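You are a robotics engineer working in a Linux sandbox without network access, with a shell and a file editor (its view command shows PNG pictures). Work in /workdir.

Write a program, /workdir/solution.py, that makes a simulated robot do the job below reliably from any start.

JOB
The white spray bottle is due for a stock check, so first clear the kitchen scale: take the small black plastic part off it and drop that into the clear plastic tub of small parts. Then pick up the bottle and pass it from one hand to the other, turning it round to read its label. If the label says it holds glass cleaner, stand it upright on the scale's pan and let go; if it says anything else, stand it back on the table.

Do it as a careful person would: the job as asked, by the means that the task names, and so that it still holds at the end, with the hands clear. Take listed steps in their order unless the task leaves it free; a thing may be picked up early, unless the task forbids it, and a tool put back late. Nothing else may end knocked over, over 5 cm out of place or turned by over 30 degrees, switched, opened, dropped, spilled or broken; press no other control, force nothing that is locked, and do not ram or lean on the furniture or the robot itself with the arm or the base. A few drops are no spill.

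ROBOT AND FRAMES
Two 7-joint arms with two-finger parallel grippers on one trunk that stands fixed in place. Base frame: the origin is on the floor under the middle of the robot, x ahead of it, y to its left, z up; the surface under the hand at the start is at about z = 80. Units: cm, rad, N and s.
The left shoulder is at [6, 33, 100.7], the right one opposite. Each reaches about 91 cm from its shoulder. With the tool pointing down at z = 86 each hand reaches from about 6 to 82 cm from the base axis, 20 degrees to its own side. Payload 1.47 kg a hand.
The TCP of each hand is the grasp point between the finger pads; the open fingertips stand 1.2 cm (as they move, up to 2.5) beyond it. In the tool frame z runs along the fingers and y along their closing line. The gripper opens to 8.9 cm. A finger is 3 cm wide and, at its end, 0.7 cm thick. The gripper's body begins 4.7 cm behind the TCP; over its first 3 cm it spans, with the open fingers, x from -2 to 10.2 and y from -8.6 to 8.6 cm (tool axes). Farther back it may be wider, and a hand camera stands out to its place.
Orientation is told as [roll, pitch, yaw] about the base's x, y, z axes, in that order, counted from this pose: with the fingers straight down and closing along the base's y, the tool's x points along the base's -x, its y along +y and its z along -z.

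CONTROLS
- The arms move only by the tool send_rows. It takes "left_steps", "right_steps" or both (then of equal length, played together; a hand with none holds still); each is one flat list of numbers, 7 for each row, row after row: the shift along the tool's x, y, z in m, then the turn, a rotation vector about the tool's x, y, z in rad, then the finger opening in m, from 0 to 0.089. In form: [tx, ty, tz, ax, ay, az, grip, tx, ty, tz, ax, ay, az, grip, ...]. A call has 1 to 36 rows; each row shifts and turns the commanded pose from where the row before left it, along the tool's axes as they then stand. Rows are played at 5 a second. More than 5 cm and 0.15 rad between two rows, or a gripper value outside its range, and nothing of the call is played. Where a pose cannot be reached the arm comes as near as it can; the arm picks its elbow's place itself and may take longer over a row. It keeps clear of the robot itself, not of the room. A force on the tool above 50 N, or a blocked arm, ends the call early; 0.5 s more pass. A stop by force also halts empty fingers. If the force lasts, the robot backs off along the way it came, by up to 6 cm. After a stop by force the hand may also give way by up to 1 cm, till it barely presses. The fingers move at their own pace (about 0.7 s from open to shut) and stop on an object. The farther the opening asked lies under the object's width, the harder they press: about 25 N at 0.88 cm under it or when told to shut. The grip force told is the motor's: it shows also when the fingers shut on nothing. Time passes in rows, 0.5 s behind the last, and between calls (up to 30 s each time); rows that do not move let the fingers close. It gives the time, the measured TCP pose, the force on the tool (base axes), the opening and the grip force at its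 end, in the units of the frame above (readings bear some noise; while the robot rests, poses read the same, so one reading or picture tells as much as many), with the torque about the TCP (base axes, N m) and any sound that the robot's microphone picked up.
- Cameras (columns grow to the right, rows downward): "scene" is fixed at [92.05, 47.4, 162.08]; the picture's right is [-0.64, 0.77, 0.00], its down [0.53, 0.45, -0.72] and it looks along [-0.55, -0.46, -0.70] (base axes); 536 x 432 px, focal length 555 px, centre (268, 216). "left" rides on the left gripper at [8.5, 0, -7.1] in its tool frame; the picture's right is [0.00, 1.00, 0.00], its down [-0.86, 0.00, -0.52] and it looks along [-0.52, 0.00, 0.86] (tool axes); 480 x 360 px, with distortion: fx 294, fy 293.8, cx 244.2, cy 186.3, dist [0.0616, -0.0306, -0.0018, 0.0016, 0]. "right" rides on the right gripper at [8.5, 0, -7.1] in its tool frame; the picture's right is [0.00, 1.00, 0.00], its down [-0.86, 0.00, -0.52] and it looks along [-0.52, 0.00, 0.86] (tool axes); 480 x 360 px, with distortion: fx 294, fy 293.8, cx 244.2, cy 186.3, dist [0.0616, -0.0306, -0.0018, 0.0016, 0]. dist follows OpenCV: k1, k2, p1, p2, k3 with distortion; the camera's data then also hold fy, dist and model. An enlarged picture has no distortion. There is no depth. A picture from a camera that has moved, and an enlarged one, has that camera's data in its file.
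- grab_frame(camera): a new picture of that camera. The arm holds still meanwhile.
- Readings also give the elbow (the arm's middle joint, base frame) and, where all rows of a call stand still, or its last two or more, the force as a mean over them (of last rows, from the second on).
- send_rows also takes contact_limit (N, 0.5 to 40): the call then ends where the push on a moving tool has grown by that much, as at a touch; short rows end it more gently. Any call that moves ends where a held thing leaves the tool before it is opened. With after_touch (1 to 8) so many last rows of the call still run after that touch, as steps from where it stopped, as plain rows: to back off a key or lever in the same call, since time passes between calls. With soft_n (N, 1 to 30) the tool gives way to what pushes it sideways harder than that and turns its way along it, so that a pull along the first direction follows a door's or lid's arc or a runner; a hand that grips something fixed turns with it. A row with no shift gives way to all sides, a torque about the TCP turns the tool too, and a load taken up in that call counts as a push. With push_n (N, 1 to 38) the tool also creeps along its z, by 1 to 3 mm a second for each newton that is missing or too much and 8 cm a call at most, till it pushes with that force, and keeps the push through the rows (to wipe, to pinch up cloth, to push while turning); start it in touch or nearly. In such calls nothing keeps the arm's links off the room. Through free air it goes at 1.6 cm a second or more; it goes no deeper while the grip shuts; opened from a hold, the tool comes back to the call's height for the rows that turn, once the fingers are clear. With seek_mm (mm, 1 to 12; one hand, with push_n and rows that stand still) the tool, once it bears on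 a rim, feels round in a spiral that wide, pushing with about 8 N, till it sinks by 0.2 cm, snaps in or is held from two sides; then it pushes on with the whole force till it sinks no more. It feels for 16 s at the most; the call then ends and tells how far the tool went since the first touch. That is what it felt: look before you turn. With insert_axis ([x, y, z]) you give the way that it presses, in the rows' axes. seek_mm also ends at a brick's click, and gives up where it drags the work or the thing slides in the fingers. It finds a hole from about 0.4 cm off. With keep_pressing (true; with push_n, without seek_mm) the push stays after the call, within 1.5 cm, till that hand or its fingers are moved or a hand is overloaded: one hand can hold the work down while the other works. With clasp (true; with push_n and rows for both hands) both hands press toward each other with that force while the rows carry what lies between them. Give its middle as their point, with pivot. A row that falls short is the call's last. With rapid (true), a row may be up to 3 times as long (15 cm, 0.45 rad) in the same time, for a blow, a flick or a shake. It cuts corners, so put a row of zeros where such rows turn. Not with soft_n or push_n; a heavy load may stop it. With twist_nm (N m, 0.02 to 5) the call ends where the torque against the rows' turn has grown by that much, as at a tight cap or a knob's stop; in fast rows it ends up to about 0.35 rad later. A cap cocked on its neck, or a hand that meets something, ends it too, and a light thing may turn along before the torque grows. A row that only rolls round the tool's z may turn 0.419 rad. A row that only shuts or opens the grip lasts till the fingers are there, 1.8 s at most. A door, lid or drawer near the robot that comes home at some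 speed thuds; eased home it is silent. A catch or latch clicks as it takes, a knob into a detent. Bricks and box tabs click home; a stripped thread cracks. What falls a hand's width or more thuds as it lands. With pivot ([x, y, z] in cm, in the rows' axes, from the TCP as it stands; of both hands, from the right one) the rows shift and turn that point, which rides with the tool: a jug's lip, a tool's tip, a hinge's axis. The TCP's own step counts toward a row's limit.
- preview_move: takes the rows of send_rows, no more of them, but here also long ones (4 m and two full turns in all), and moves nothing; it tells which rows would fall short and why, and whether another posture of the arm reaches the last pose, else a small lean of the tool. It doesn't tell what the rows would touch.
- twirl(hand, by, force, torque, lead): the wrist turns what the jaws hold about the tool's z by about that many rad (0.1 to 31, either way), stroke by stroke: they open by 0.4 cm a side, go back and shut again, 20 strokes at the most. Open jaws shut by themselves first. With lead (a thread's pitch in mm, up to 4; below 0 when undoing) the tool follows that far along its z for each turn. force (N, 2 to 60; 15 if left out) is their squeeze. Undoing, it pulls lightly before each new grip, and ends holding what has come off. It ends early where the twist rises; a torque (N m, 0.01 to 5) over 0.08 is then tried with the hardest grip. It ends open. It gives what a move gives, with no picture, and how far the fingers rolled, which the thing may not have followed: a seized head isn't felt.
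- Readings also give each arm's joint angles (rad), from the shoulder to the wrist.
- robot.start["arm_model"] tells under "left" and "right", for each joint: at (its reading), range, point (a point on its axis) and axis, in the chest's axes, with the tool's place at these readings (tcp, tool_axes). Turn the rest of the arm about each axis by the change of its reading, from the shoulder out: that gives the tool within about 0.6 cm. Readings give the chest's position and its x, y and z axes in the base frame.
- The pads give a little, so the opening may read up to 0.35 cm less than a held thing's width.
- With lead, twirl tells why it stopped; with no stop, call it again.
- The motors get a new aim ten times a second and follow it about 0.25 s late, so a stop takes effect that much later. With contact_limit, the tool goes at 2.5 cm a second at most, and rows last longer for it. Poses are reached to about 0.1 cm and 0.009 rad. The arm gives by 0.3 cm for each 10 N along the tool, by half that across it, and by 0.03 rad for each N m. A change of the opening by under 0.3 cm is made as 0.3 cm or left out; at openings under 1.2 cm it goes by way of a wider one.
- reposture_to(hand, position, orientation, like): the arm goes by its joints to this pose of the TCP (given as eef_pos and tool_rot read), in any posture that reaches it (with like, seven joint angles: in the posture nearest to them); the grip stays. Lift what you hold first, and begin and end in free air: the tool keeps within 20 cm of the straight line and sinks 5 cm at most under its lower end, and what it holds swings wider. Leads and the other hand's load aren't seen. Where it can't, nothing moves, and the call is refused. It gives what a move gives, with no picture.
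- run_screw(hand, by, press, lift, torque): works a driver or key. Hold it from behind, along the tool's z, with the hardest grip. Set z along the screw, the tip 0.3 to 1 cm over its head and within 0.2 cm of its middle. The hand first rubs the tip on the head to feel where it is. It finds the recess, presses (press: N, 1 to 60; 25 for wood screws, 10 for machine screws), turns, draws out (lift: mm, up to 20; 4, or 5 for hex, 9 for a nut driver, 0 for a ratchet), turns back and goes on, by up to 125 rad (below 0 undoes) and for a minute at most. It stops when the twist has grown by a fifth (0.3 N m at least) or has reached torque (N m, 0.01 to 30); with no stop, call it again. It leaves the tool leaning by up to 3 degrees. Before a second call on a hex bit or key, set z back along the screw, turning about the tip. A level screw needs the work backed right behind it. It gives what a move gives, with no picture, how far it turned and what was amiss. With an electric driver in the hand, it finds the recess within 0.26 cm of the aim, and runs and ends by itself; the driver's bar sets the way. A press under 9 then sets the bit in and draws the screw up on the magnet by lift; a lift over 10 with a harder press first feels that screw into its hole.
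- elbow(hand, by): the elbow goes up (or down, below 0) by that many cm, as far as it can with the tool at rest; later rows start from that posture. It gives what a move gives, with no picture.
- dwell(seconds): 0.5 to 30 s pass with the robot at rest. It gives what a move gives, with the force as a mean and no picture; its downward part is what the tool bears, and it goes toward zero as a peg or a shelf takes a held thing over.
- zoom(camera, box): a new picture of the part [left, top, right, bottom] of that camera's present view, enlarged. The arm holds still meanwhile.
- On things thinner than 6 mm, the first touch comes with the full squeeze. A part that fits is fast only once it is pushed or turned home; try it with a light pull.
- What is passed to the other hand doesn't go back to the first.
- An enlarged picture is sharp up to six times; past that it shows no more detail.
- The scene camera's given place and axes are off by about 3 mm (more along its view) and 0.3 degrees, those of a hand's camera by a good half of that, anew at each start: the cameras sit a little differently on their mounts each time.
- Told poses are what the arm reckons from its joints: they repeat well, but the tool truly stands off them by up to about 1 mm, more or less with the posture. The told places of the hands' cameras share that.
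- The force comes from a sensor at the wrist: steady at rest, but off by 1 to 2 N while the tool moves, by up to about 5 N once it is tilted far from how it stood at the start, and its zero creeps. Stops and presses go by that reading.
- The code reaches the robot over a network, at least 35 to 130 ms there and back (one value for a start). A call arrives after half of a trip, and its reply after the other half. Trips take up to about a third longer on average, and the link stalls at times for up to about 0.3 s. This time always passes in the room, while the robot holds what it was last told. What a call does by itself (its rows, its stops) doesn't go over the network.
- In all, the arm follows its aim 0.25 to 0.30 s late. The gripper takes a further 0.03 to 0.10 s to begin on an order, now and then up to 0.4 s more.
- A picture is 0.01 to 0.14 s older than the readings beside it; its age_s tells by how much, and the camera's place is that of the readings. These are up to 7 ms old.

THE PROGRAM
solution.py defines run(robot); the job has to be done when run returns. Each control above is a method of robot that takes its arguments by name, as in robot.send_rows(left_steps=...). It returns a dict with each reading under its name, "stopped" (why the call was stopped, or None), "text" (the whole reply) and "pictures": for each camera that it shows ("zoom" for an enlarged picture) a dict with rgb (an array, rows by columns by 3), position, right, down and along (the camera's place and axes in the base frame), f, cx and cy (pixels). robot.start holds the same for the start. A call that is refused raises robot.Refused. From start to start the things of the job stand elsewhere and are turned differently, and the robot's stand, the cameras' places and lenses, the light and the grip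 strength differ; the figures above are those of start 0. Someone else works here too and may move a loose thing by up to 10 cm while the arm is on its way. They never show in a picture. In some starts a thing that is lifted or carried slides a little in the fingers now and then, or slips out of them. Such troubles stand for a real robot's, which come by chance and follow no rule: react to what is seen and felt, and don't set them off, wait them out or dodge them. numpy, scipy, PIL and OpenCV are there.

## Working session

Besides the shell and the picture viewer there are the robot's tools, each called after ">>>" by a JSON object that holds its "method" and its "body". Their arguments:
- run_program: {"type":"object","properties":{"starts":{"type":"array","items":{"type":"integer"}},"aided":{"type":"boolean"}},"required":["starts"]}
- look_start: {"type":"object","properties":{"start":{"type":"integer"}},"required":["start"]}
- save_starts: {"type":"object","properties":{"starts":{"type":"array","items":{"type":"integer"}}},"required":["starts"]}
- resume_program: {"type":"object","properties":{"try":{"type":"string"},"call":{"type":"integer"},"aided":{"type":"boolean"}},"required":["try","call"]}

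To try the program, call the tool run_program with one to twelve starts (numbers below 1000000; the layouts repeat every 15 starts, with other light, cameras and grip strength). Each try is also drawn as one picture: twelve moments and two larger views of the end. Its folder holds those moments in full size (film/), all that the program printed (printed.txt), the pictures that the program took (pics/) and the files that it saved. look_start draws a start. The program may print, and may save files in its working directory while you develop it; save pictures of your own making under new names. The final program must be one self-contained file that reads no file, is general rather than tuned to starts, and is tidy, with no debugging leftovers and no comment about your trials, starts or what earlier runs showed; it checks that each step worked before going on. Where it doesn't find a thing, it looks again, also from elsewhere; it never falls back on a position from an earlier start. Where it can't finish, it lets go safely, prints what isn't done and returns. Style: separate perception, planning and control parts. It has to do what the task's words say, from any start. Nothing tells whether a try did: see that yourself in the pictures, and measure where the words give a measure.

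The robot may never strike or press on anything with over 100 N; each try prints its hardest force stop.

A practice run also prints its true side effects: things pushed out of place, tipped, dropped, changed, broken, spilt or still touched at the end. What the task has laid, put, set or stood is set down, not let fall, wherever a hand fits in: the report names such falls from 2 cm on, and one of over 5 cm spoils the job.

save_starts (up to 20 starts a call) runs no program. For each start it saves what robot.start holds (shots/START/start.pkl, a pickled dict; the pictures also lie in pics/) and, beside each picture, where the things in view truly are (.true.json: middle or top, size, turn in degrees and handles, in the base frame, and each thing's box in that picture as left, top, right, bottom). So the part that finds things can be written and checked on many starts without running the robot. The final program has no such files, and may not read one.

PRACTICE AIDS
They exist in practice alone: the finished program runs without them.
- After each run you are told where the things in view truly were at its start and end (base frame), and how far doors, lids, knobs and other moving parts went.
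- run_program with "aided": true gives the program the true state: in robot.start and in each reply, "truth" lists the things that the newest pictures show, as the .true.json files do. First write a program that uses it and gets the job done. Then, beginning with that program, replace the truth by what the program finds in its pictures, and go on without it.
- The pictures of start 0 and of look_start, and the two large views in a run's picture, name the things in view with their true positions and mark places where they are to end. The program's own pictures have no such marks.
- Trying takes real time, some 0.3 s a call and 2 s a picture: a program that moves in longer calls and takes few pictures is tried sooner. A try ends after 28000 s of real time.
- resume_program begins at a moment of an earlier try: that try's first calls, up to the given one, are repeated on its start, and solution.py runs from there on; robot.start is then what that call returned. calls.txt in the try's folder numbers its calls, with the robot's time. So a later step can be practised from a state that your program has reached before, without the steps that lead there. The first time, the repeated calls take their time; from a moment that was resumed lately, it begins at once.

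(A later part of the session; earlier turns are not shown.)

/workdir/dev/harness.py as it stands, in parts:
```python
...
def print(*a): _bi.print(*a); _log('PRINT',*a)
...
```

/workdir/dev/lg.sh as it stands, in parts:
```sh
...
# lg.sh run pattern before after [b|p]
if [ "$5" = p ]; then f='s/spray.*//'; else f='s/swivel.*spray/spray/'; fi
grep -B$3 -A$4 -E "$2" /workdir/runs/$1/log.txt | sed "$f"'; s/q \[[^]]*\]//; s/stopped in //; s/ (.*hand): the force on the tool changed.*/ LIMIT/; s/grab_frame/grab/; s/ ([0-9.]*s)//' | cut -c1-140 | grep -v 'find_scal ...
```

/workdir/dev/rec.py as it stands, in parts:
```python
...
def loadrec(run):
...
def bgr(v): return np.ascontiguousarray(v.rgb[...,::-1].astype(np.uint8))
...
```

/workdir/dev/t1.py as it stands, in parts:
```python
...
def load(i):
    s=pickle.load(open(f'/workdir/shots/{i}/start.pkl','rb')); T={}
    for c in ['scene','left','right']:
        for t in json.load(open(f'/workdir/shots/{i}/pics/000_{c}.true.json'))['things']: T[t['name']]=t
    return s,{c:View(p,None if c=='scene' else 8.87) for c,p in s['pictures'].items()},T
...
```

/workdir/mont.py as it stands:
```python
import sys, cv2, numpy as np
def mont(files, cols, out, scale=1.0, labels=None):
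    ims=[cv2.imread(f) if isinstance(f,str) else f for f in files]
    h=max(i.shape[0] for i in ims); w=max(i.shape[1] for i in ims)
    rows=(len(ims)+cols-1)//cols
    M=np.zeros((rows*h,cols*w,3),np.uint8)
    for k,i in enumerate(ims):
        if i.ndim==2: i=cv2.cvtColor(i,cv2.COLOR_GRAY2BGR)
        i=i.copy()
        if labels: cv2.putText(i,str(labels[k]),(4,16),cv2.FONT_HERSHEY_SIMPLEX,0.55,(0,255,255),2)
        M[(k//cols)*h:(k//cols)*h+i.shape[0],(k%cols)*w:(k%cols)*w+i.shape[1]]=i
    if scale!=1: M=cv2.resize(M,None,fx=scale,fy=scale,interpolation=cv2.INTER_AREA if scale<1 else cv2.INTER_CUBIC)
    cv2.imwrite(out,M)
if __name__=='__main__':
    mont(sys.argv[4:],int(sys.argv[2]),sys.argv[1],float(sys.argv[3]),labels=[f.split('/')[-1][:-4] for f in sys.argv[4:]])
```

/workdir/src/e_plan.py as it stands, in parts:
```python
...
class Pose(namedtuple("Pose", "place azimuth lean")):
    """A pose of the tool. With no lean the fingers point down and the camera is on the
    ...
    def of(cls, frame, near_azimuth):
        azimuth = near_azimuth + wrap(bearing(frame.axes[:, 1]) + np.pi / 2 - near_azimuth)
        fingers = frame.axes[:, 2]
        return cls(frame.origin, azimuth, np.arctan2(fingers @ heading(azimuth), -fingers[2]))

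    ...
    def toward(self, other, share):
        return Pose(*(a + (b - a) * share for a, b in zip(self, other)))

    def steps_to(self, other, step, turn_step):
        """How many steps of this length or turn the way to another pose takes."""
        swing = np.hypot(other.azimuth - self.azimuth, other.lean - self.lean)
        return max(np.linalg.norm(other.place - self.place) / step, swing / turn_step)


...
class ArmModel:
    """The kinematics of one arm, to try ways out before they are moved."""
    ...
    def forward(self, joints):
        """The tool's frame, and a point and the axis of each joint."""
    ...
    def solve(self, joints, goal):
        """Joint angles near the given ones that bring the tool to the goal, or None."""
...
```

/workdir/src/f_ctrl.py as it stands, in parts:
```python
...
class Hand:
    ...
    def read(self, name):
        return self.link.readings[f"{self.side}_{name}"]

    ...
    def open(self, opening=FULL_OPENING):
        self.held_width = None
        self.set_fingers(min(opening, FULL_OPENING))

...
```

```bash
cd /workdir && echo 92; sed 's/swivel.*spray/spray/' runs/027_start92/log.txt | tail -42 | cut -c1-170; echo 94; sed 's/swivel.*spray/spray/' runs/027_start94/log.txt | tail -22 | cut -c1-200
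```

```text
92
25 grab_frame right view 10 spray  [37.8, 7.9, 93.5] -22.0 0
   find_tub [74.13  2.33 84.7 ] (0.7s)
   tub_has_gained_part True (0.2s)
PRINT The black part is in the tub.
26 grab_frame scene view 11 spray  [37.8, 7.9, 93.5] -22.0 0
27 grab_frame left view 12 spray  [37.8, 7.9, 93.5] -22.0 0
   find_bottle [38.12  7.52 80.  ] yaw 158.5 tilt 0.0 (53.0s)
28 send r t 57.3 [45.01, -17.83, 98.56] q [ 1.5 -1.  -1.7  2.4  0.7  1.  -2.2] F [0.3, 0.4, 0.2] w 3.12 
29 send r t 58.7 [45.03, -17.84, 98.58] q [ 1.5 -1.  -1.7  2.4  0.7  0.9 -2.2] F [0.1, 0.6, -0.1] w 8.88 
30 send l t 59.8 [32.0, 23.98, 123.93] q [ 0.9 -0.5 -0.3  1.7 -0.2  2.  -2.6] F [0.3, 0.0, 0.0] w 8.88 
31 send l t 61.6 [38.16, 7.46, 114.94] q [ 1.  -0.2 -0.3  1.7 -0.1  1.6 -2.8] F [0.3, 0.1, -0.5] w 8.88 
32 grab_frame left view 13 spray  [37.8, 7.9, 93.5] -22.0 0
   fit_bottle [37.94  7.7  80.  ] yaw 158.5 tilt 0.0 s=15.7 True (0.1s)
33 send l t 63.2 [37.94, 7.78, 109.94] q [ 1.  -0.2 -0.3  1.9 -0.1  1.5 -2.8] F [-0.5, 0.2, 0.0] w 8.88 
34 send l t 66.0 [37.9, 7.62, 104.89] q [ 1.  -0.3 -0.3  2.1 -0.1  1.3 -2.8] F [-0.4, 0.0, 0.3] w 8.88 
35 grab_frame left view 14 spray  [37.8, 7.9, 93.5] -22.0 0
   fit_bottle [38.12  7.64 80.  ] yaw 159.5 tilt 0.0 s=16.9 True (0.2s)
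36 send l t 67.8 [37.99, 7.68, 105.19] q [ 1.  -0.3 -0.3  2.1 -0.1  1.3 -2.8] F [0.4, 0.9, 4.7] w 2.4 
37 send l t 70.1 [37.89, 7.7, 107.89] q [ 1.  -0.3 -0.3  2.  -0.1  1.4 -2.8] F [-0.2, 0.7, -8.0] w 2.4 
38 send l t 72.0 [38.06, 7.62, 108.22] q [ 1.  -0.3 -0.3  2.  -0.1  1.4 -2.8] F [-0.4, 0.0, -7.9] w 2.4 
39 send l t 75.4 [44.7, 8.94, 108.13] q [ 0.9 -0.1 -0.3  1.8 -0.   1.4 -2.6] F [-0.2, -0.2, -8.1] w 2.4 
40 send r t 76.6 [44.91, -9.86, 98.53] q [ 1.7 -1.  -1.6  2.5  0.9  0.7 -2.3] F [0.5, 0.8, 0.0] w 8.88 
41 grab_frame right view 15 spray  [44.1, 9.3, 94.1] -1.0 1
   fit_bottle [44.35  9.18 80.61] yaw -180.0 tilt 0.5 s=20.5 True (0.5s)
42 zoom right view 16 spray  [44.1, 9.3, 94.1] -1.0 1
   read_label ['GLASS CLEANER', 'NEW', 'TSO'] (22.6s)
43 send l t 85.0 [44.72, 8.97, 107.6] q [ 0.9 -0.1 -0.3  1.8 -0.   1.4 -2.6] F [-0.2, 0.4, -4.8] w 2.4 stopped in row 6 (left hand): the force on the tool changed by as m
44 send l t 86.5 [44.67, 8.98, 107.62] q [ 0.9 -0.1 -0.3  1.8 -0.   1.4 -2.6] F [-0.2, 0.2, 0.0] w 4.96 
45 send l t 89.5 [44.67, 8.99, 113.63] q [ 0.9 -0.1 -0.3  1.6 -0.   1.6 -2.6] F [-0.1, 0.2, 0.1] w 4.96 
46 send l t 92.1 [44.58, 9.08, 128.93] q [ 0.7  0.5 -0.3  0.4  0.2  2.3 -2.7] F [-0.3, 0.5, -0.1] w 4.96 
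PRINT Setback: the bottle slid too far in the fingers.
47 send r t 93.2 [44.88, -9.9, 98.55] q [ 1.7 -1.  -1.6  2.5  0.9  0.7 -2.3] F [0.3, 0.4, -0.1] w 8.88 
48 send r t 95.0 [44.88, -19.86, 98.51] q [ 1.5 -1.  -1.7  2.4  0.7  1.  -2.2] F [0.1, 1.3, 0.1] w 8.88 
49 send l t 96.2 [44.56, 9.07, 128.92] q [ 0.7  0.5 -0.3  0.4  0.2  2.3 -2.7] F [-0.1, 0.2, -0.1] w 7.48 
50 send l t 97.1 [44.56, 9.07, 128.92] q [ 0.7  0.5 -0.3  0.4  0.2  2.3 -2.7] F [-0.1, 0.1, -0.1] w 7.48 
51 grab_frame scene view 17 spray  [44.1, 9.5, 93.5] -1.0 0
52 grab_frame left view 18 spray  [44.1, 9.5, 93.5] -1.0 0
   find_bottle [44.29  9.44 80.  ] yaw 179.0 tilt 0.0 (5.9s)
53 send r t 104.2 [44.93, -17.9, 98.49] q [ 1.5 -1.  -1.6  2.4  0.7  0.9 -2.2] F [0.2, 0.5, -0.2] w 8.88 
54 send r t 105.3 [44.94, -17.93, 98.5] q [ 1.5 -1.  -1.6  2.4  0.7  0.9 -2.2] F [0.1, 0.5, 0.0] w 8.88 
55 send l t 106.5 [44.56, 9.07, 128.92] q [ 0.7  0.5 -0.3  0.4  0.2  2.3 -2.7] F [-0.1, 0.3, 0.0] w 8.88 
PRINT Stopping: the left hand has no clear way to the bottle's head. Not done: pass the bottle over and read its label; stand the bottle down.
94
22 grab_frame right view 9 spray  [47.6, 6.8, 93.5] -112.0 0
   tub_is_at True (0.0s)
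23 send r t 40.9 [74.91, 2.63, 85.72] q [ 0.5  1.  -0.1  0.9  0.1  0.9 -0. ] F [-0.1, -0.1, 0.1] w 3.35 
24 send r t 43.2 [67.79, -1.01, 89.9] q [ 0.6  0.6 -0.1  1.5  0.1  0.8 -0.1] F [-0.1, -0.4, -0.1] w 3.35 
25 grab_frame right view 10 spray  [47.6, 6.8, 93.5] -112.0 0
   find_tub [74.29  2.25 84.7 ] (0.2s)
   tub_has_gained_part True (0.1s)
PRINT The black part is in the tub.
26 grab_frame scene view 11 spray  [47.6, 6.8, 93.5] -112.0 0
27 grab_frame left view 12 spray  [47.6, 6.8, 93.5] -112.0 0
   find_bottle None (24.3s)
28 send r t 56.3 [67.68, -1.07, 114.05] q [ 0.5  0.9 -0.1  0.4  0.1  1.6 -0. ] F [0.2, 0.0, 0.0] w 3.35 
29 send r t 57.3 [67.62, -1.11, 114.16] q [ 0.5  0.8 -0.1  0.4  0.1  1.6 -0. ] F [0.1, -0.1, -0.2] w 3.35 
PRINT Setback: the right hand did not get through: it fell short.
30 send r t 58.7 [67.62, -1.1, 114.15] q [ 0.5  0.8 -0.1  0.4  0.1  1.6 -0. ] F [0.2, 0.0, -0.1] w 5.88 
31 send r t 59.5 [67.44, -1.23, 114.44] q [ 0.5  0.9 -0.1  0.3  0.1  1.6 -0. ] F [-0.1, -0.1, -0.2] w 5.88 
32 send l t 60.6 [31.99, 23.93, 124.01] q [ 0.8 -0.5 -0.3  1.7 -0.2  2.  -2.6] F [0.2, 0.0, 0.1] w 8.89 
33 send l t 62.4 [31.96, 23.91, 133.98] q [ 0.9 -0.2 -0.3  1.1 -0.1  2.3 -2.7] F [0.1, 0.2, 0.0] w 8.89 
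34 grab_frame scene view 13 spray  [47.6, 6.8, 93.5] -112.0 0
35 grab_frame left view 14 spray  [47.6, 6.8, 93.5] -112.0 0
   find_bottle [47.48  6.48 80.  ] yaw 68.0 tilt 0.0 (9.9s)
PRINT Stopping: the right hand has no clear way to its place for the handover. Not done: pass the bottle over and read its label; stand the bottle down.
```

```bash
cd /workdir && cat src/c_bottle.py
```

```text
# ======================================================================
# Perception: the bottle
# ======================================================================
# Its frame: the origin is the middle of its foot, x points along the nozzle,
# z up through the neck. The labels are on the faces toward +y and -y.

BODY_PROFILE = np.array([   # height, half length, half thickness
    (0.0, 4.9, 2.5), (0.5, 5.33, 2.9), (9.8, 5.33, 2.9), (11.0, 5.05, 2.8),
    (12.0, 4.55, 2.55), (14.0, 3.5, 2.07), (16.0, 2.45, 1.95), (18.0, 1.45, 1.45),
    (20.7, 1.33, 1.33)])
BODY_HALF = BODY_PROFILE[1, 1:]
BODY_SQUARENESS = 2.6
COLLAR = np.array([0.0, 0.0, 21.6])
NOZZLE = np.array([5.1, 0.0, 25.9])


def body_ring(height, half_length, half_thickness):
    ring = circle(1.0, 24)
    power = 2 / BODY_SQUARENESS if height < 15 else 1.0
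    return np.sign(ring) * np.abs(ring) ** power * (half_length, half_thickness, 0) + UP * height


def bottle_pieces():
    """The bottle as convex pieces: their corners, and whether each is teal."""
    def body(first, last):
        return np.vstack([body_ring(*section) for section in BODY_PROFILE[first:last + 1]])

    def drum(radius, low, high):
        return np.vstack([circle(radius, 16) + UP * z for z in (low, high)])

    def slab(outline, half_width):
        return np.array([(x, y, z) for x, z in outline for y in (-half_width, half_width)])

    white = [body(0, 4), body(4, 5), body(5, 7), body(7, 8),
             slab([(-4.0, 23.0), (-3.5, 22.6), (-1.6, 23.7), (-1.6, 26.65), (-2.4, 26.6), (-3.2, 25.9)], 1.2),
             slab([(-1.6, 23.7), (0.7, 23.8), (4.4, 24.8), (4.4, 26.9), (-1.6, 26.65)], 1.2)]
    teal = [drum(1.62, 20.7, 22.6), drum(1.08, 22.6, 23.7),
            slab([(4.4, 25.1), (5.85, 25.1), (5.85, 26.65), (4.4, 26.65)], 0.78),
            slab([(3.2, 24.4), (4.0, 24.6), (4.6, 22.0), (3.95, 22.0)], 0.6),
            slab([(3.95, 22.0), (4.6, 22.0), (4.4, 20.0), (3.85, 20.0)], 0.6)]
    return white + teal, [False] * len(white) + [True] * len(teal)


PIECES, PIECE_IS_TEAL = bottle_pieces()
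PIECE_CORNERS = np.vstack(PIECES)
PIECE_MIDDLES = np.array([piece.mean(axis=0) for piece in PIECES])
PIECE_SPLITS = np.cumsum([len(piece) for piece in PIECES])[:-1]
WHITE, TEAL = 1, 2


class BottleMatch:
    """Compares the bottle's model, drawn at some pose, with one picture."""

    def __init__(self, view, guess):
        self.view = view
        self.weight = min(1.0, 35.0 / np.linalg.norm(guess.place(COLLAR) - view.camera.origin)) ** 2
        density = view.pixels_per_cm(guess.place(COLLAR))
        self.zoom = float(np.clip(9.0 / density, 0.4, 2.0))
        self.density = density * self.zoom
        margin = np.array(list(itertools.product((-3.5, 3.5), repeat=3)))
        left, top, right, bottom = view.box_round(guess.place(PIECE_CORNERS[::4])[:, None] + margin)
        self.usable = right - left > 12 and bottom - top > 12
        if not self.usable:
            return
        self.corner = np.array([left, top])
        method = cv2.INTER_AREA if self.zoom < 1 else cv2.INTER_LINEAR
        rgb, self.clear = (cv2.resize(image[top:bottom, left:right], None, fx=self.zoom, fy=self.zoom,
                                      interpolation=method) for image in (view.rgb, view.clear))
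        self.light = light = lightness(rgb)
        covered = (self.draw(guess) == WHITE) & (self.clear > 0.5)
        level = np.percentile(light[covered] if covered.any() else light, 70)
        rgb = balanced(rgb, covered & (light > level - 0.25))
        self.teal = tealness(rgb)
        self.plastic = np.maximum(np.clip((light - 2.0 * brownness(rgb) - level + 1.15) / 0.8, 0, 1), self.teal)
        self.focus(1.2)

    def focus(self, reach):
        """Look for the outline within about this many cm of where it is drawn."""
        sigma = reach * self.density
        share = blur(self.clear, sigma) + 1e-3
        outline, teal = ((image - blur(image * self.clear, sigma) / share) * self.clear / (sigma * self.density)
                         for image in (self.plastic, self.teal))
        self.gain = {WHITE: outline, TEAL: outline + 2.0 * teal}

    def draw(self, bottle):
        canvas = np.zeros(self.clear.shape, np.uint8)
        pixels = (self.view.project(bottle.place(PIECE_CORNERS)) - self.corner + 0.5) * self.zoom - 0.5
        outlines = np.split(np.rint(pixels * 16).astype(np.int32), PIECE_SPLITS)
        distances = np.linalg.norm(bottle.place(PIECE_MIDDLES) - self.view.camera.origin, axis=1)
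        for k in np.argsort(-distances):
            colour = TEAL if PIECE_IS_TEAL[k] else WHITE
            cv2.fillConvexPoly(canvas, cv2.convexHull(outlines[k]), colour, cv2.LINE_4, 4)
        return canvas

    def score(self, bottle):
        canvas = self.draw(bottle)
        return float(sum(gain[canvas == colour].sum() for colour, gain in self.gain.items()))

    def agreement(self, bottle):
        """For the drawn teal, the drawn white and the white's outline: their areas in cm2,
        and how much of each looks as it should."""
        canvas = self.draw(bottle)
        drawn = blur((canvas > 0).astype(np.float32), 0.3 * self.density)
        inward, lighter = np.gradient(drawn), np.gradient(blur(self.light, 0.3 * self.density))
        step = np.sum(np.multiply(inward, lighter), axis=0) / (np.sum(np.square(inward), axis=0) + 1e-9)
        regions = ((canvas == TEAL, self.teal > 0.3), (canvas == WHITE, self.plastic > 0.5),
                   ((canvas == WHITE) & (drawn < 0.85), step > 0.12))
        clear = self.clear > 0.5
        return np.array([(np.sum(region & clear), np.sum(region & clear & right))
                         for region, right in regions]) / self.density ** 2


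BottleFit = namedtuple("BottleFit", "frame score trusted")


def fit_bottle(views, guess, shifts, turns, pivot=(0.0, 0.0, 0.0), reaches=(1.2, 0.4)):
    """Fit the model, free to shift along and turn about the given directions.
    Far cameras count for less, as the error of their aim grows with the distance."""
    matches = [match for match in (BottleMatch(view, guess) for view in views) if match.usable]
    if not matches:
        return BottleFit(guess, 0.0, False)
    shifts, turns = np.reshape(shifts, (-1, 3)), np.reshape(turns, (-1, 3))
    centre = guess.place(pivot)

    def posed(state):
        rotation = turn(state[len(shifts):] @ turns)
        origin = centre + rotation @ (guess.origin - centre) + state[:len(shifts)] @ shifts
        return Frame(origin, rotation @ guess.axes)

    def score(state):
        return sum(match.weight * match.score(posed(state)) for match in matches)

    state = np.zeros(len(shifts) + len(turns))
    steps = np.array([0.6] * len(shifts) + [0.08] * len(turns))
    for reach in reaches:
        for match in matches:
            match.focus(reach)
        state, _ = climb(score, state, steps * reach, 2)
    bottle = posed(state)
    areas, matched = sum(match.agreement(bottle) for match in matches).T
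    teal, white, outline = matched / np.maximum(areas, (1.0, 15.0, 4.0))
    shows_teal = areas[0] > 1.5
    trusted = white > 0.7 and (teal > 0.4 and teal + outline > 0.9 if shows_teal else outline > 0.8)
    return BottleFit(bottle, sum(match.score(bottle) for match in matches), bool(trusted))


def fit_standing_bottle(views, guess, reaches=(1.2, 0.4)):
    return fit_bottle(views, guess, np.eye(3)[:2], UP, reaches=reaches)


def fit_lying_bottle(views, guess, reaches=(1.2, 0.4)):
    """It lies on a face or an edge, but its head or foot may rest on something."""
    return fit_bottle(views, guess, np.eye(3)[:2], [UP, np.cross(guess.axes[:, 2], UP)], (0.0, 0.0, 6.0), reaches)


LANDMARKS = [(COLLAR, TEAL, 1.5), (NOZZLE, TEAL, 1.2), ((4.2, 0, 22.0), TEAL, 0.6)] + [
    ((x, 0, z), WHITE, 0.2) for x, z in ((-2, 25.3), (1, 25.3), (3.3, 25.8), (0, 19), (0, 16), (-2.5, 12), (2.5, 12))]


def bottle_guesses(views, area, postures, foot_z):
    """Frames at which the bottle's white stretches and small teal spots show in the pictures."""
    grid = Grid(area, 0.0, 2.0)
    wide = Grid(np.add(area, (-BOTTLE_HEIGHT, BOTTLE_HEIGHT) * 2), 0.0, grid.density)
    images = []
    for view in views:
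        light = lightness(view.rgb)
        white = np.clip((light - np.median(light) - 0.25) / 0.5, 0, 1)
        teal = tealness(balanced(view.rgb, light > np.percentile(light, 92)))
        images.append({WHITE: blur(white, 1.0), TEAL: blur(teal, 1.0)})

    @functools.cache
    def plane(colour, z):
        points = wide.points + UP * z
        seen = sum(view.sample(image[colour], points) * view.sees(points) for view, image in zip(views, images))
        return seen - blur(seen, 2.5 * grid.density) * (colour == TEAL)

    def evidence(offset, colour):
        i, j = np.rint((offset[:2] + BOTTLE_HEIGHT) * grid.density).astype(int)
        rows, columns, _ = grid.points.shape
        return plane(colour, round(foot_z + offset[2], 1))[i:i + rows, j:j + columns]

    scores = np.array([sum(weight * evidence(axes @ point, colour) for point, colour, weight in LANDMARKS)
                       for axes in postures])
    return [Frame(at_height(place, foot_z), postures[np.argmax(scores[:, i, j])])
            for place, _, (i, j) in grid.peaks(scores.max(axis=0), 2.0, 5)]


STANDING = [turn(UP * yaw) for yaw in np.radians(np.arange(0, 360, 10))]
ON_A_FACE, ON_AN_EDGE = ([axes @ turn(hinge * angle) for angle in (-np.pi / 2, np.pi / 2) for axes in STANDING]
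                         for hinge in np.eye(3)[:2])


def is_lying(bottle):
    return bottle.tilt > 1.0


def search_bottle(views, area, postures, foot_z, fitter):
    rough = [fitter(views, guess, reaches=(1.2,)) for guess in bottle_guesses(views, area, postures, foot_z)]
    best = max(rough, key=lambda fit: fit.score).frame
    return max((fitter(views, best.carry(Frame.level(np.zeros(3), flip))) for flip in (0.0, np.pi)),
               key=lambda fit: fit.score)


def find_standing_bottle(views, area=WORK_AREA, foot_z=TABLE_Z):
    """The frame of the bottle if it stands upright at this height, else None."""
    fit = search_bottle(views, area, STANDING, foot_z, fit_standing_bottle)
    return fit.frame if fit.trusted else None


def find_bottle(views, area, scale):
    """The frame of the bottle, whether it stands on the table or the scale or lies; or None."""
    on_table = search_bottle(views, area, STANDING, TABLE_Z, fit_standing_bottle)
    on_pan = search_bottle(views, area_round(scale.origin, 12.0), STANDING, SCALE_Z, fit_standing_bottle)
    fits = [on_pan if on_scale(scale, on_pan.frame.origin) and on_pan.score > on_table.score else on_table,
            search_bottle(views, area, ON_A_FACE, TABLE_Z + BODY_HALF[1], fit_lying_bottle),
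            search_bottle(views, area, ON_AN_EDGE, TABLE_Z + BODY_HALF[0], fit_lying_bottle)]
    best = max(fits, key=lambda fit: fit.score)
    return best.frame if best.trusted else None
```

```bash
cd /workdir && cat > dev/v79.py <<'E'
exec(open('dev/rec.py').read())
V,R=loadrec('027_start94')
ims=[cv2.resize(bgr(V[i]),(480,360)) for i in (1,11,12,13,14,2)]
cv2.imwrite('view/a.png',np.vstack([np.hstack(ims[:3]),np.hstack(ims[3:])]))
E
python dev/v79.py; ls shots | head -3; ls runs/027_start92; tail -3 runs/027_start92/calls.txt | cut -c1-300
```

```text
0
1
10
calls.txt
film
film.png
log.txt
pics
printed.txt
rec.pkl
solution.py
53 104.2 s send_rows
54 105.3 s send_rows
55 106.5 s send_rows
```

View /workdir/view/a.png

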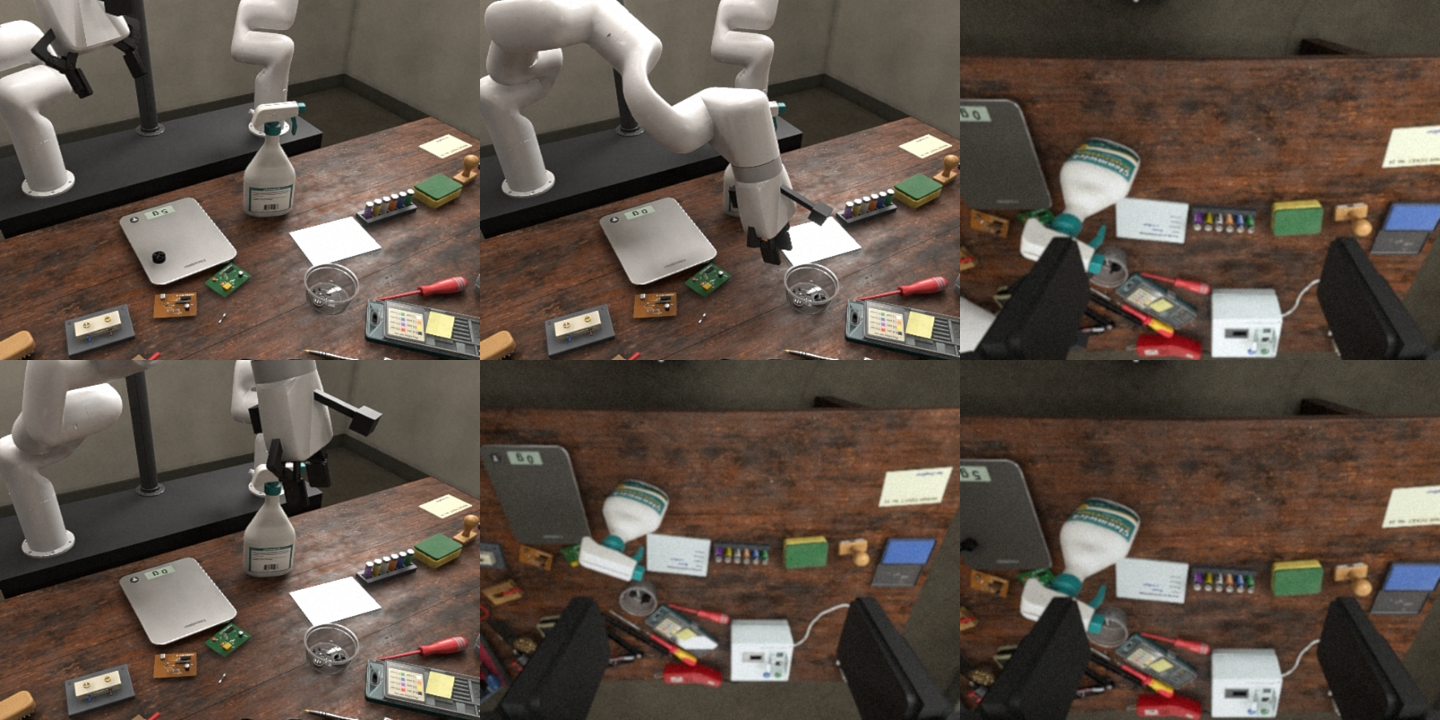

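```bash
cd /workdir && cat > dev/t9.py <<'E'
exec(open('dev/rec.py').read())
st=pickle.load(open('shots/2/start.pkl','rb'))
m=ArmModel(st,'left'); print(m.limits.T, m.points)
q=np.array([0.7,0.5,-0.3,0.4,0.2,2.3,-2.7])
f=m.forward(q)[0]; p=Pose.of(f,np.pi); print(p)
start=Pose(np.array([44.56,9.07,128.92]),np.pi,0.0)
q1=m.solve(q,start.frame); print('q1',q1)
for az in (np.pi,0.0):
    goal=Pose(np.array([44.3,9.4,114.9]),az,0.0)
    j=q if q1 is None else q1
    n=int(start.steps_to(goal,4,0.25))+1
    for k in range(1,n+1):
        j2=m.solve(j,start.toward(goal,k/n).frame); print(az,k,j2)
        if j2 is None: break
        j=j2
# reach as a function of the elbow
for q4 in (0.0,0.1,0.2,0.3,0.4,0.5,0.6,0.8,1.0):
    q[3]=q4; _,pts,_=m.forward(q); print(q4,np.linalg.norm(pts[5]-pts[1]))
E
python dev/t9.py
```

```text
[[-3.05 -2.02 -3.05 -0.05 -3.05 -1.66 -3.05]
 [ 3.05  2.06  3.05  3.16  3.05  3.11  3.05]] [[  6.01  32.99 100.69]
 [  6.01  32.99 100.69]
 [  2.08  37.1  129.43]
 [  6.14  33.92 130.44]
 [ 32.09  13.84 142.94]
 [ 32.09  13.84 142.94]
 [ 38.07   9.15 133.25]]
Pose(place=array([ 44.21,   5.97, 126.48]), azimuth=np.float64(3.0207645865051), lean=np.float64(0.04854871985172727))
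q1 [ 0.66  0.45 -0.33  0.39  0.19  2.31 -2.65]
3.141592653589793 1 None
0.0 1 [ 0.57  0.62 -0.29  0.1   0.26  2.43 -2.86]
0.0 2 None
0.0 63.595259984896934
0.1 64.15584579277508
0.2 64.55721609071307
0.3 64.79834648281226
0.4 64.87862179658879
0.5 64.79783727459132
0.6 64.55619897316878
0.8 63.59323612587744
1.0 61.99956310721589
```

```bash
cd /workdir && python - <<'E'
import re,glob
for f in sorted(glob.glob('runs/020_*/log.txt')+glob.glob('runs/027_*/log.txt')):
    L=open(f).read().split('\n'); out=[]; hold=False; lz=None
    for l in L:
        m=re.match(r'\d+ send l t [\d.]+ \[([^\]]*)\].* F \[([^\]]*)\] w ([\d.]+)',l)
        if m:
            lz=float(m[1].split(',')[2]); w=float(m[3]); fz=float(m[2].split(',')[2])
            if w<3 and not hold: out.append(f'|grip w{w} ')
            hold=w<3
        m=re.search(r'grab_frame.*spray  \[([^\]]*)\] (\S+) (\S+)',l)
        if m and hold:
            s=f'{lz-(float(m[1].split(",")[2])-13.5):.1f}/{m[3]}°({fz})'
            if not out or out[-1]!=s: out.append(s)
    print(f.split('/')[1],*out)
E
grep -h -o "grip_force[^,]*" runs/027_start91/calls.txt | head -3
```

```text
020_start66 |grip w2.4  25.2/0°(-8.0) 25.2/0°(-7.8) 25.1/0°(-7.4)
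020_start67 |grip w2.39  25.5/1°(-8.1) 25.5/0°(-8.2) 25.5/0°(-8.0) 25.6/0°(-8.0)
020_start68 |grip w2.4  25.1/0°(-8.2) 25.2/0°(-8.0)
020_start69 |grip w2.4  25.1/0°(-8.0) 25.0/0°(-8.1) 25.0/1°(-7.6)
020_start70 |grip w2.4  25.2/0°(-8.0) 25.2/0°(-7.7) 25.2/0°(-8.2)
020_start71 |grip w2.4  25.2/0°(-7.9) 25.1/0°(-8.0) 25.2/0°(-7.6)
020_start72 |grip w2.39  25.2/0°(-8.0) 25.2/0°(-8.1) 25.2/0°(-7.7)
020_start73 |grip w2.39  25.2/0°(-8.5) 25.3/1°(-7.8) 25.2/0°(-8.0)
020_start74 |grip w2.4  25.2/1°(-7.8) 25.7/1°(-7.5) 25.7/0°(-7.8)
020_start75 |grip w2.4  25.1/0°(-7.8) 25.1/1°(-7.9) 25.5/1°(-7.7) 25.5/0°(-7.7)
027_start85 |grip w2.41  25.1/0°(-7.8) 25.2/0°(-7.9) 25.9/1°(-7.7)
027_start86 |grip w2.39  25.2/0°(-8.0) 25.2/0°(-8.4) 25.2/0°(-7.8)
027_start87 |grip w2.41  25.2/0°(-8.2) 25.1/0°(-8.1) 25.2/0°(-8.2)
027_start88 |grip w2.41  25.2/0°(-8.0) 25.1/0°(-8.0) 25.2/0°(-7.9)
027_start89 |grip w2.41  25.2/0°(-8.1) 25.1/1°(-8.1) 25.1/0°(-8.0)
027_start90 |grip w2.4  |grip w2.4  25.1/0°(-8.0) 25.2/0°(-8.0) 25.6/0°(-7.9)
027_start91 |grip w2.41  |grip w2.41  |grip w2.41  25.1/0°(-7.5) 25.2/0°(-7.7) 25.8/2°(-7.4)
027_start92 |grip w2.4  27.5/1°(-8.1)
027_start93 |grip w2.39  |grip w2.39  25.4/10°(-8.2) 25.4/10°(-7.5) 25.4/9°(-7.8) 25.4/10°(-8.1) 25.5/9°(-7.5) 25.3/0°(-7.6) 25.4/1°(-7.2) 25.4/0°(-7.2)
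027_start94
027_start95 |grip w2.39  25.2/0°(-7.9) 25.2/0°(-7.7) 25.2/1°(-7.8)
027_start96 |grip w2.42  25.1/0°(-8.1) 25.1/0°(-8.0) 25.2/0°(-7.8)
```

```bash
cd /workdir && python - <<'E'
import re,glob
for f in sorted(glob.glob('runs/020_*/log.txt')+glob.glob('runs/027_*/log.txt')):
    L=open(f).read().split('\n'); S=[]
    for l in L:
        m=re.match(r'\d+ send l t ([\d.]+) \[([^\]]*)\].* F \[([^\]]*)\] w ([\d.]+)',l)
        if m: S.append((float(m[1]),float(m[2].split(',')[2]),float(m[3].split(',')[2]),float(m[4]),m[2]))
    for i in range(1,len(S)-2):
        if S[i][3]<3 and S[i-1][3]>3:
            print(f.split('/')[1],S[i][4],'Fz',S[i][2],'|',*[f'dt {S[k][0]-S[k-1][0]:.1f} z {S[k][1]} F {S[k][2]} |' for k in (i+1,i+2)])
E
```

```text
020_start66 42.75, 33.24, 105.13 Fz 3.7 | dt 1.4 z 107.96 F -8.0 | dt 10.2 z 108.19 F -8.0 |
020_start67 34.92, 11.44, 105.13 Fz 4.9 | dt 1.5 z 107.82 F -8.0 | dt 4.7 z 108.08 F -8.1 |
020_start68 50.76, 28.81, 105.15 Fz 3.4 | dt 1.4 z 107.87 F -8.2 | dt 1.0 z 108.19 F -7.7 |
020_start69 37.43, 11.69, 105.15 Fz 4.0 | dt 1.4 z 107.93 F -8.0 | dt 5.2 z 108.19 F -8.0 |
020_start70 46.75, 11.47, 105.19 Fz 5.3 | dt 1.5 z 107.77 F -7.9 | dt 1.0 z 108.25 F -8.1 |
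020_start71 50.8, 8.39, 105.13 Fz 3.0 | dt 1.4 z 107.88 F -7.6 | dt 0.9 z 108.18 F -7.7 |
020_start72 38.55, 1.42, 105.18 Fz 4.3 | dt 1.4 z 107.8 F -7.9 | dt 1.0 z 108.21 F -7.8 |
020_start73 48.1, 7.95, 105.23 Fz 4.5 | dt 1.4 z 107.75 F -8.1 | dt 1.0 z 108.29 F -8.0 |
020_start74 47.17, 20.55, 105.17 Fz 4.0 | dt 1.4 z 107.83 F -7.9 | dt 1.0 z 108.24 F -7.8 |
020_start75 49.57, 29.32, 105.13 Fz 3.6 | dt 1.4 z 107.86 F -7.7 | dt 1.0 z 108.16 F -8.3 |
027_start85 46.73, 11.31, 105.18 Fz 3.8 | dt 1.4 z 107.83 F -7.8 | dt 1.7 z 108.26 F -8.0 |
027_start86 50.74, 8.37, 105.16 Fz 2.8 | dt 1.5 z 107.85 F -7.8 | dt 1.0 z 108.14 F -8.5 |
027_start87 38.64, 1.51, 105.18 Fz 4.4 | dt 1.4 z 107.84 F -7.9 | dt 1.1 z 108.21 F -8.3 |
027_start88 48.22, 7.99, 105.18 Fz 4.4 | dt 1.4 z 107.79 F -7.8 | dt 1.1 z 108.19 F -7.9 |
027_start89 47.12, 20.6, 105.13 Fz 3.4 | dt 1.4 z 107.77 F -8.2 | dt 1.0 z 108.18 F -7.4 |
027_start90 49.72, 29.34, 105.13 Fz 3.3 | dt 1.3 z 108.11 F 2.6 | dt 4.2 z 107.98 F -0.3 |
027_start90 49.48, 29.56, 105.15 Fz 2.6 | dt 1.4 z 107.88 F -8.1 | dt 9.1 z 108.12 F -8.0 |
027_start91 41.76, 10.04, 105.16 Fz 5.1 | dt 2.3 z 107.71 F -2.8 | dt 1.3 z 109.04 F 0.5 |
027_start91 41.89, 9.96, 105.16 Fz 4.2 | dt 1.5 z 107.85 F -8.0 | dt 1.3 z 108.52 F 0.6 |
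027_start91 42.02, 9.69, 105.17 Fz 3.6 | dt 1.5 z 107.92 F -7.8 | dt 3.4 z 108.24 F -7.5 |
027_start92 37.99, 7.68, 105.19 Fz 4.7 | dt 2.3 z 107.89 F -8.0 | dt 1.9 z 108.22 F -7.9 |
027_start93 43.95, 9.51, 105.11 Fz 3.3 | dt 2.2 z 107.98 F 3.5 | dt 4.9 z 107.91 F 0.1 |
027_start93 43.87, 10.05, 105.08 Fz 2.5 | dt 1.4 z 107.92 F -7.9 | dt 4.0 z 108.08 F -8.2 |
027_start95 45.8, 18.9, 105.2 Fz 4.6 | dt 1.4 z 107.95 F -7.5 | dt 1.0 z 108.14 F -7.7 |
027_start96 42.73, 33.25, 105.13 Fz 4.2 | dt 1.4 z 107.81 F -8.3 | dt 1.0 z 108.17 F -8.3 |
```

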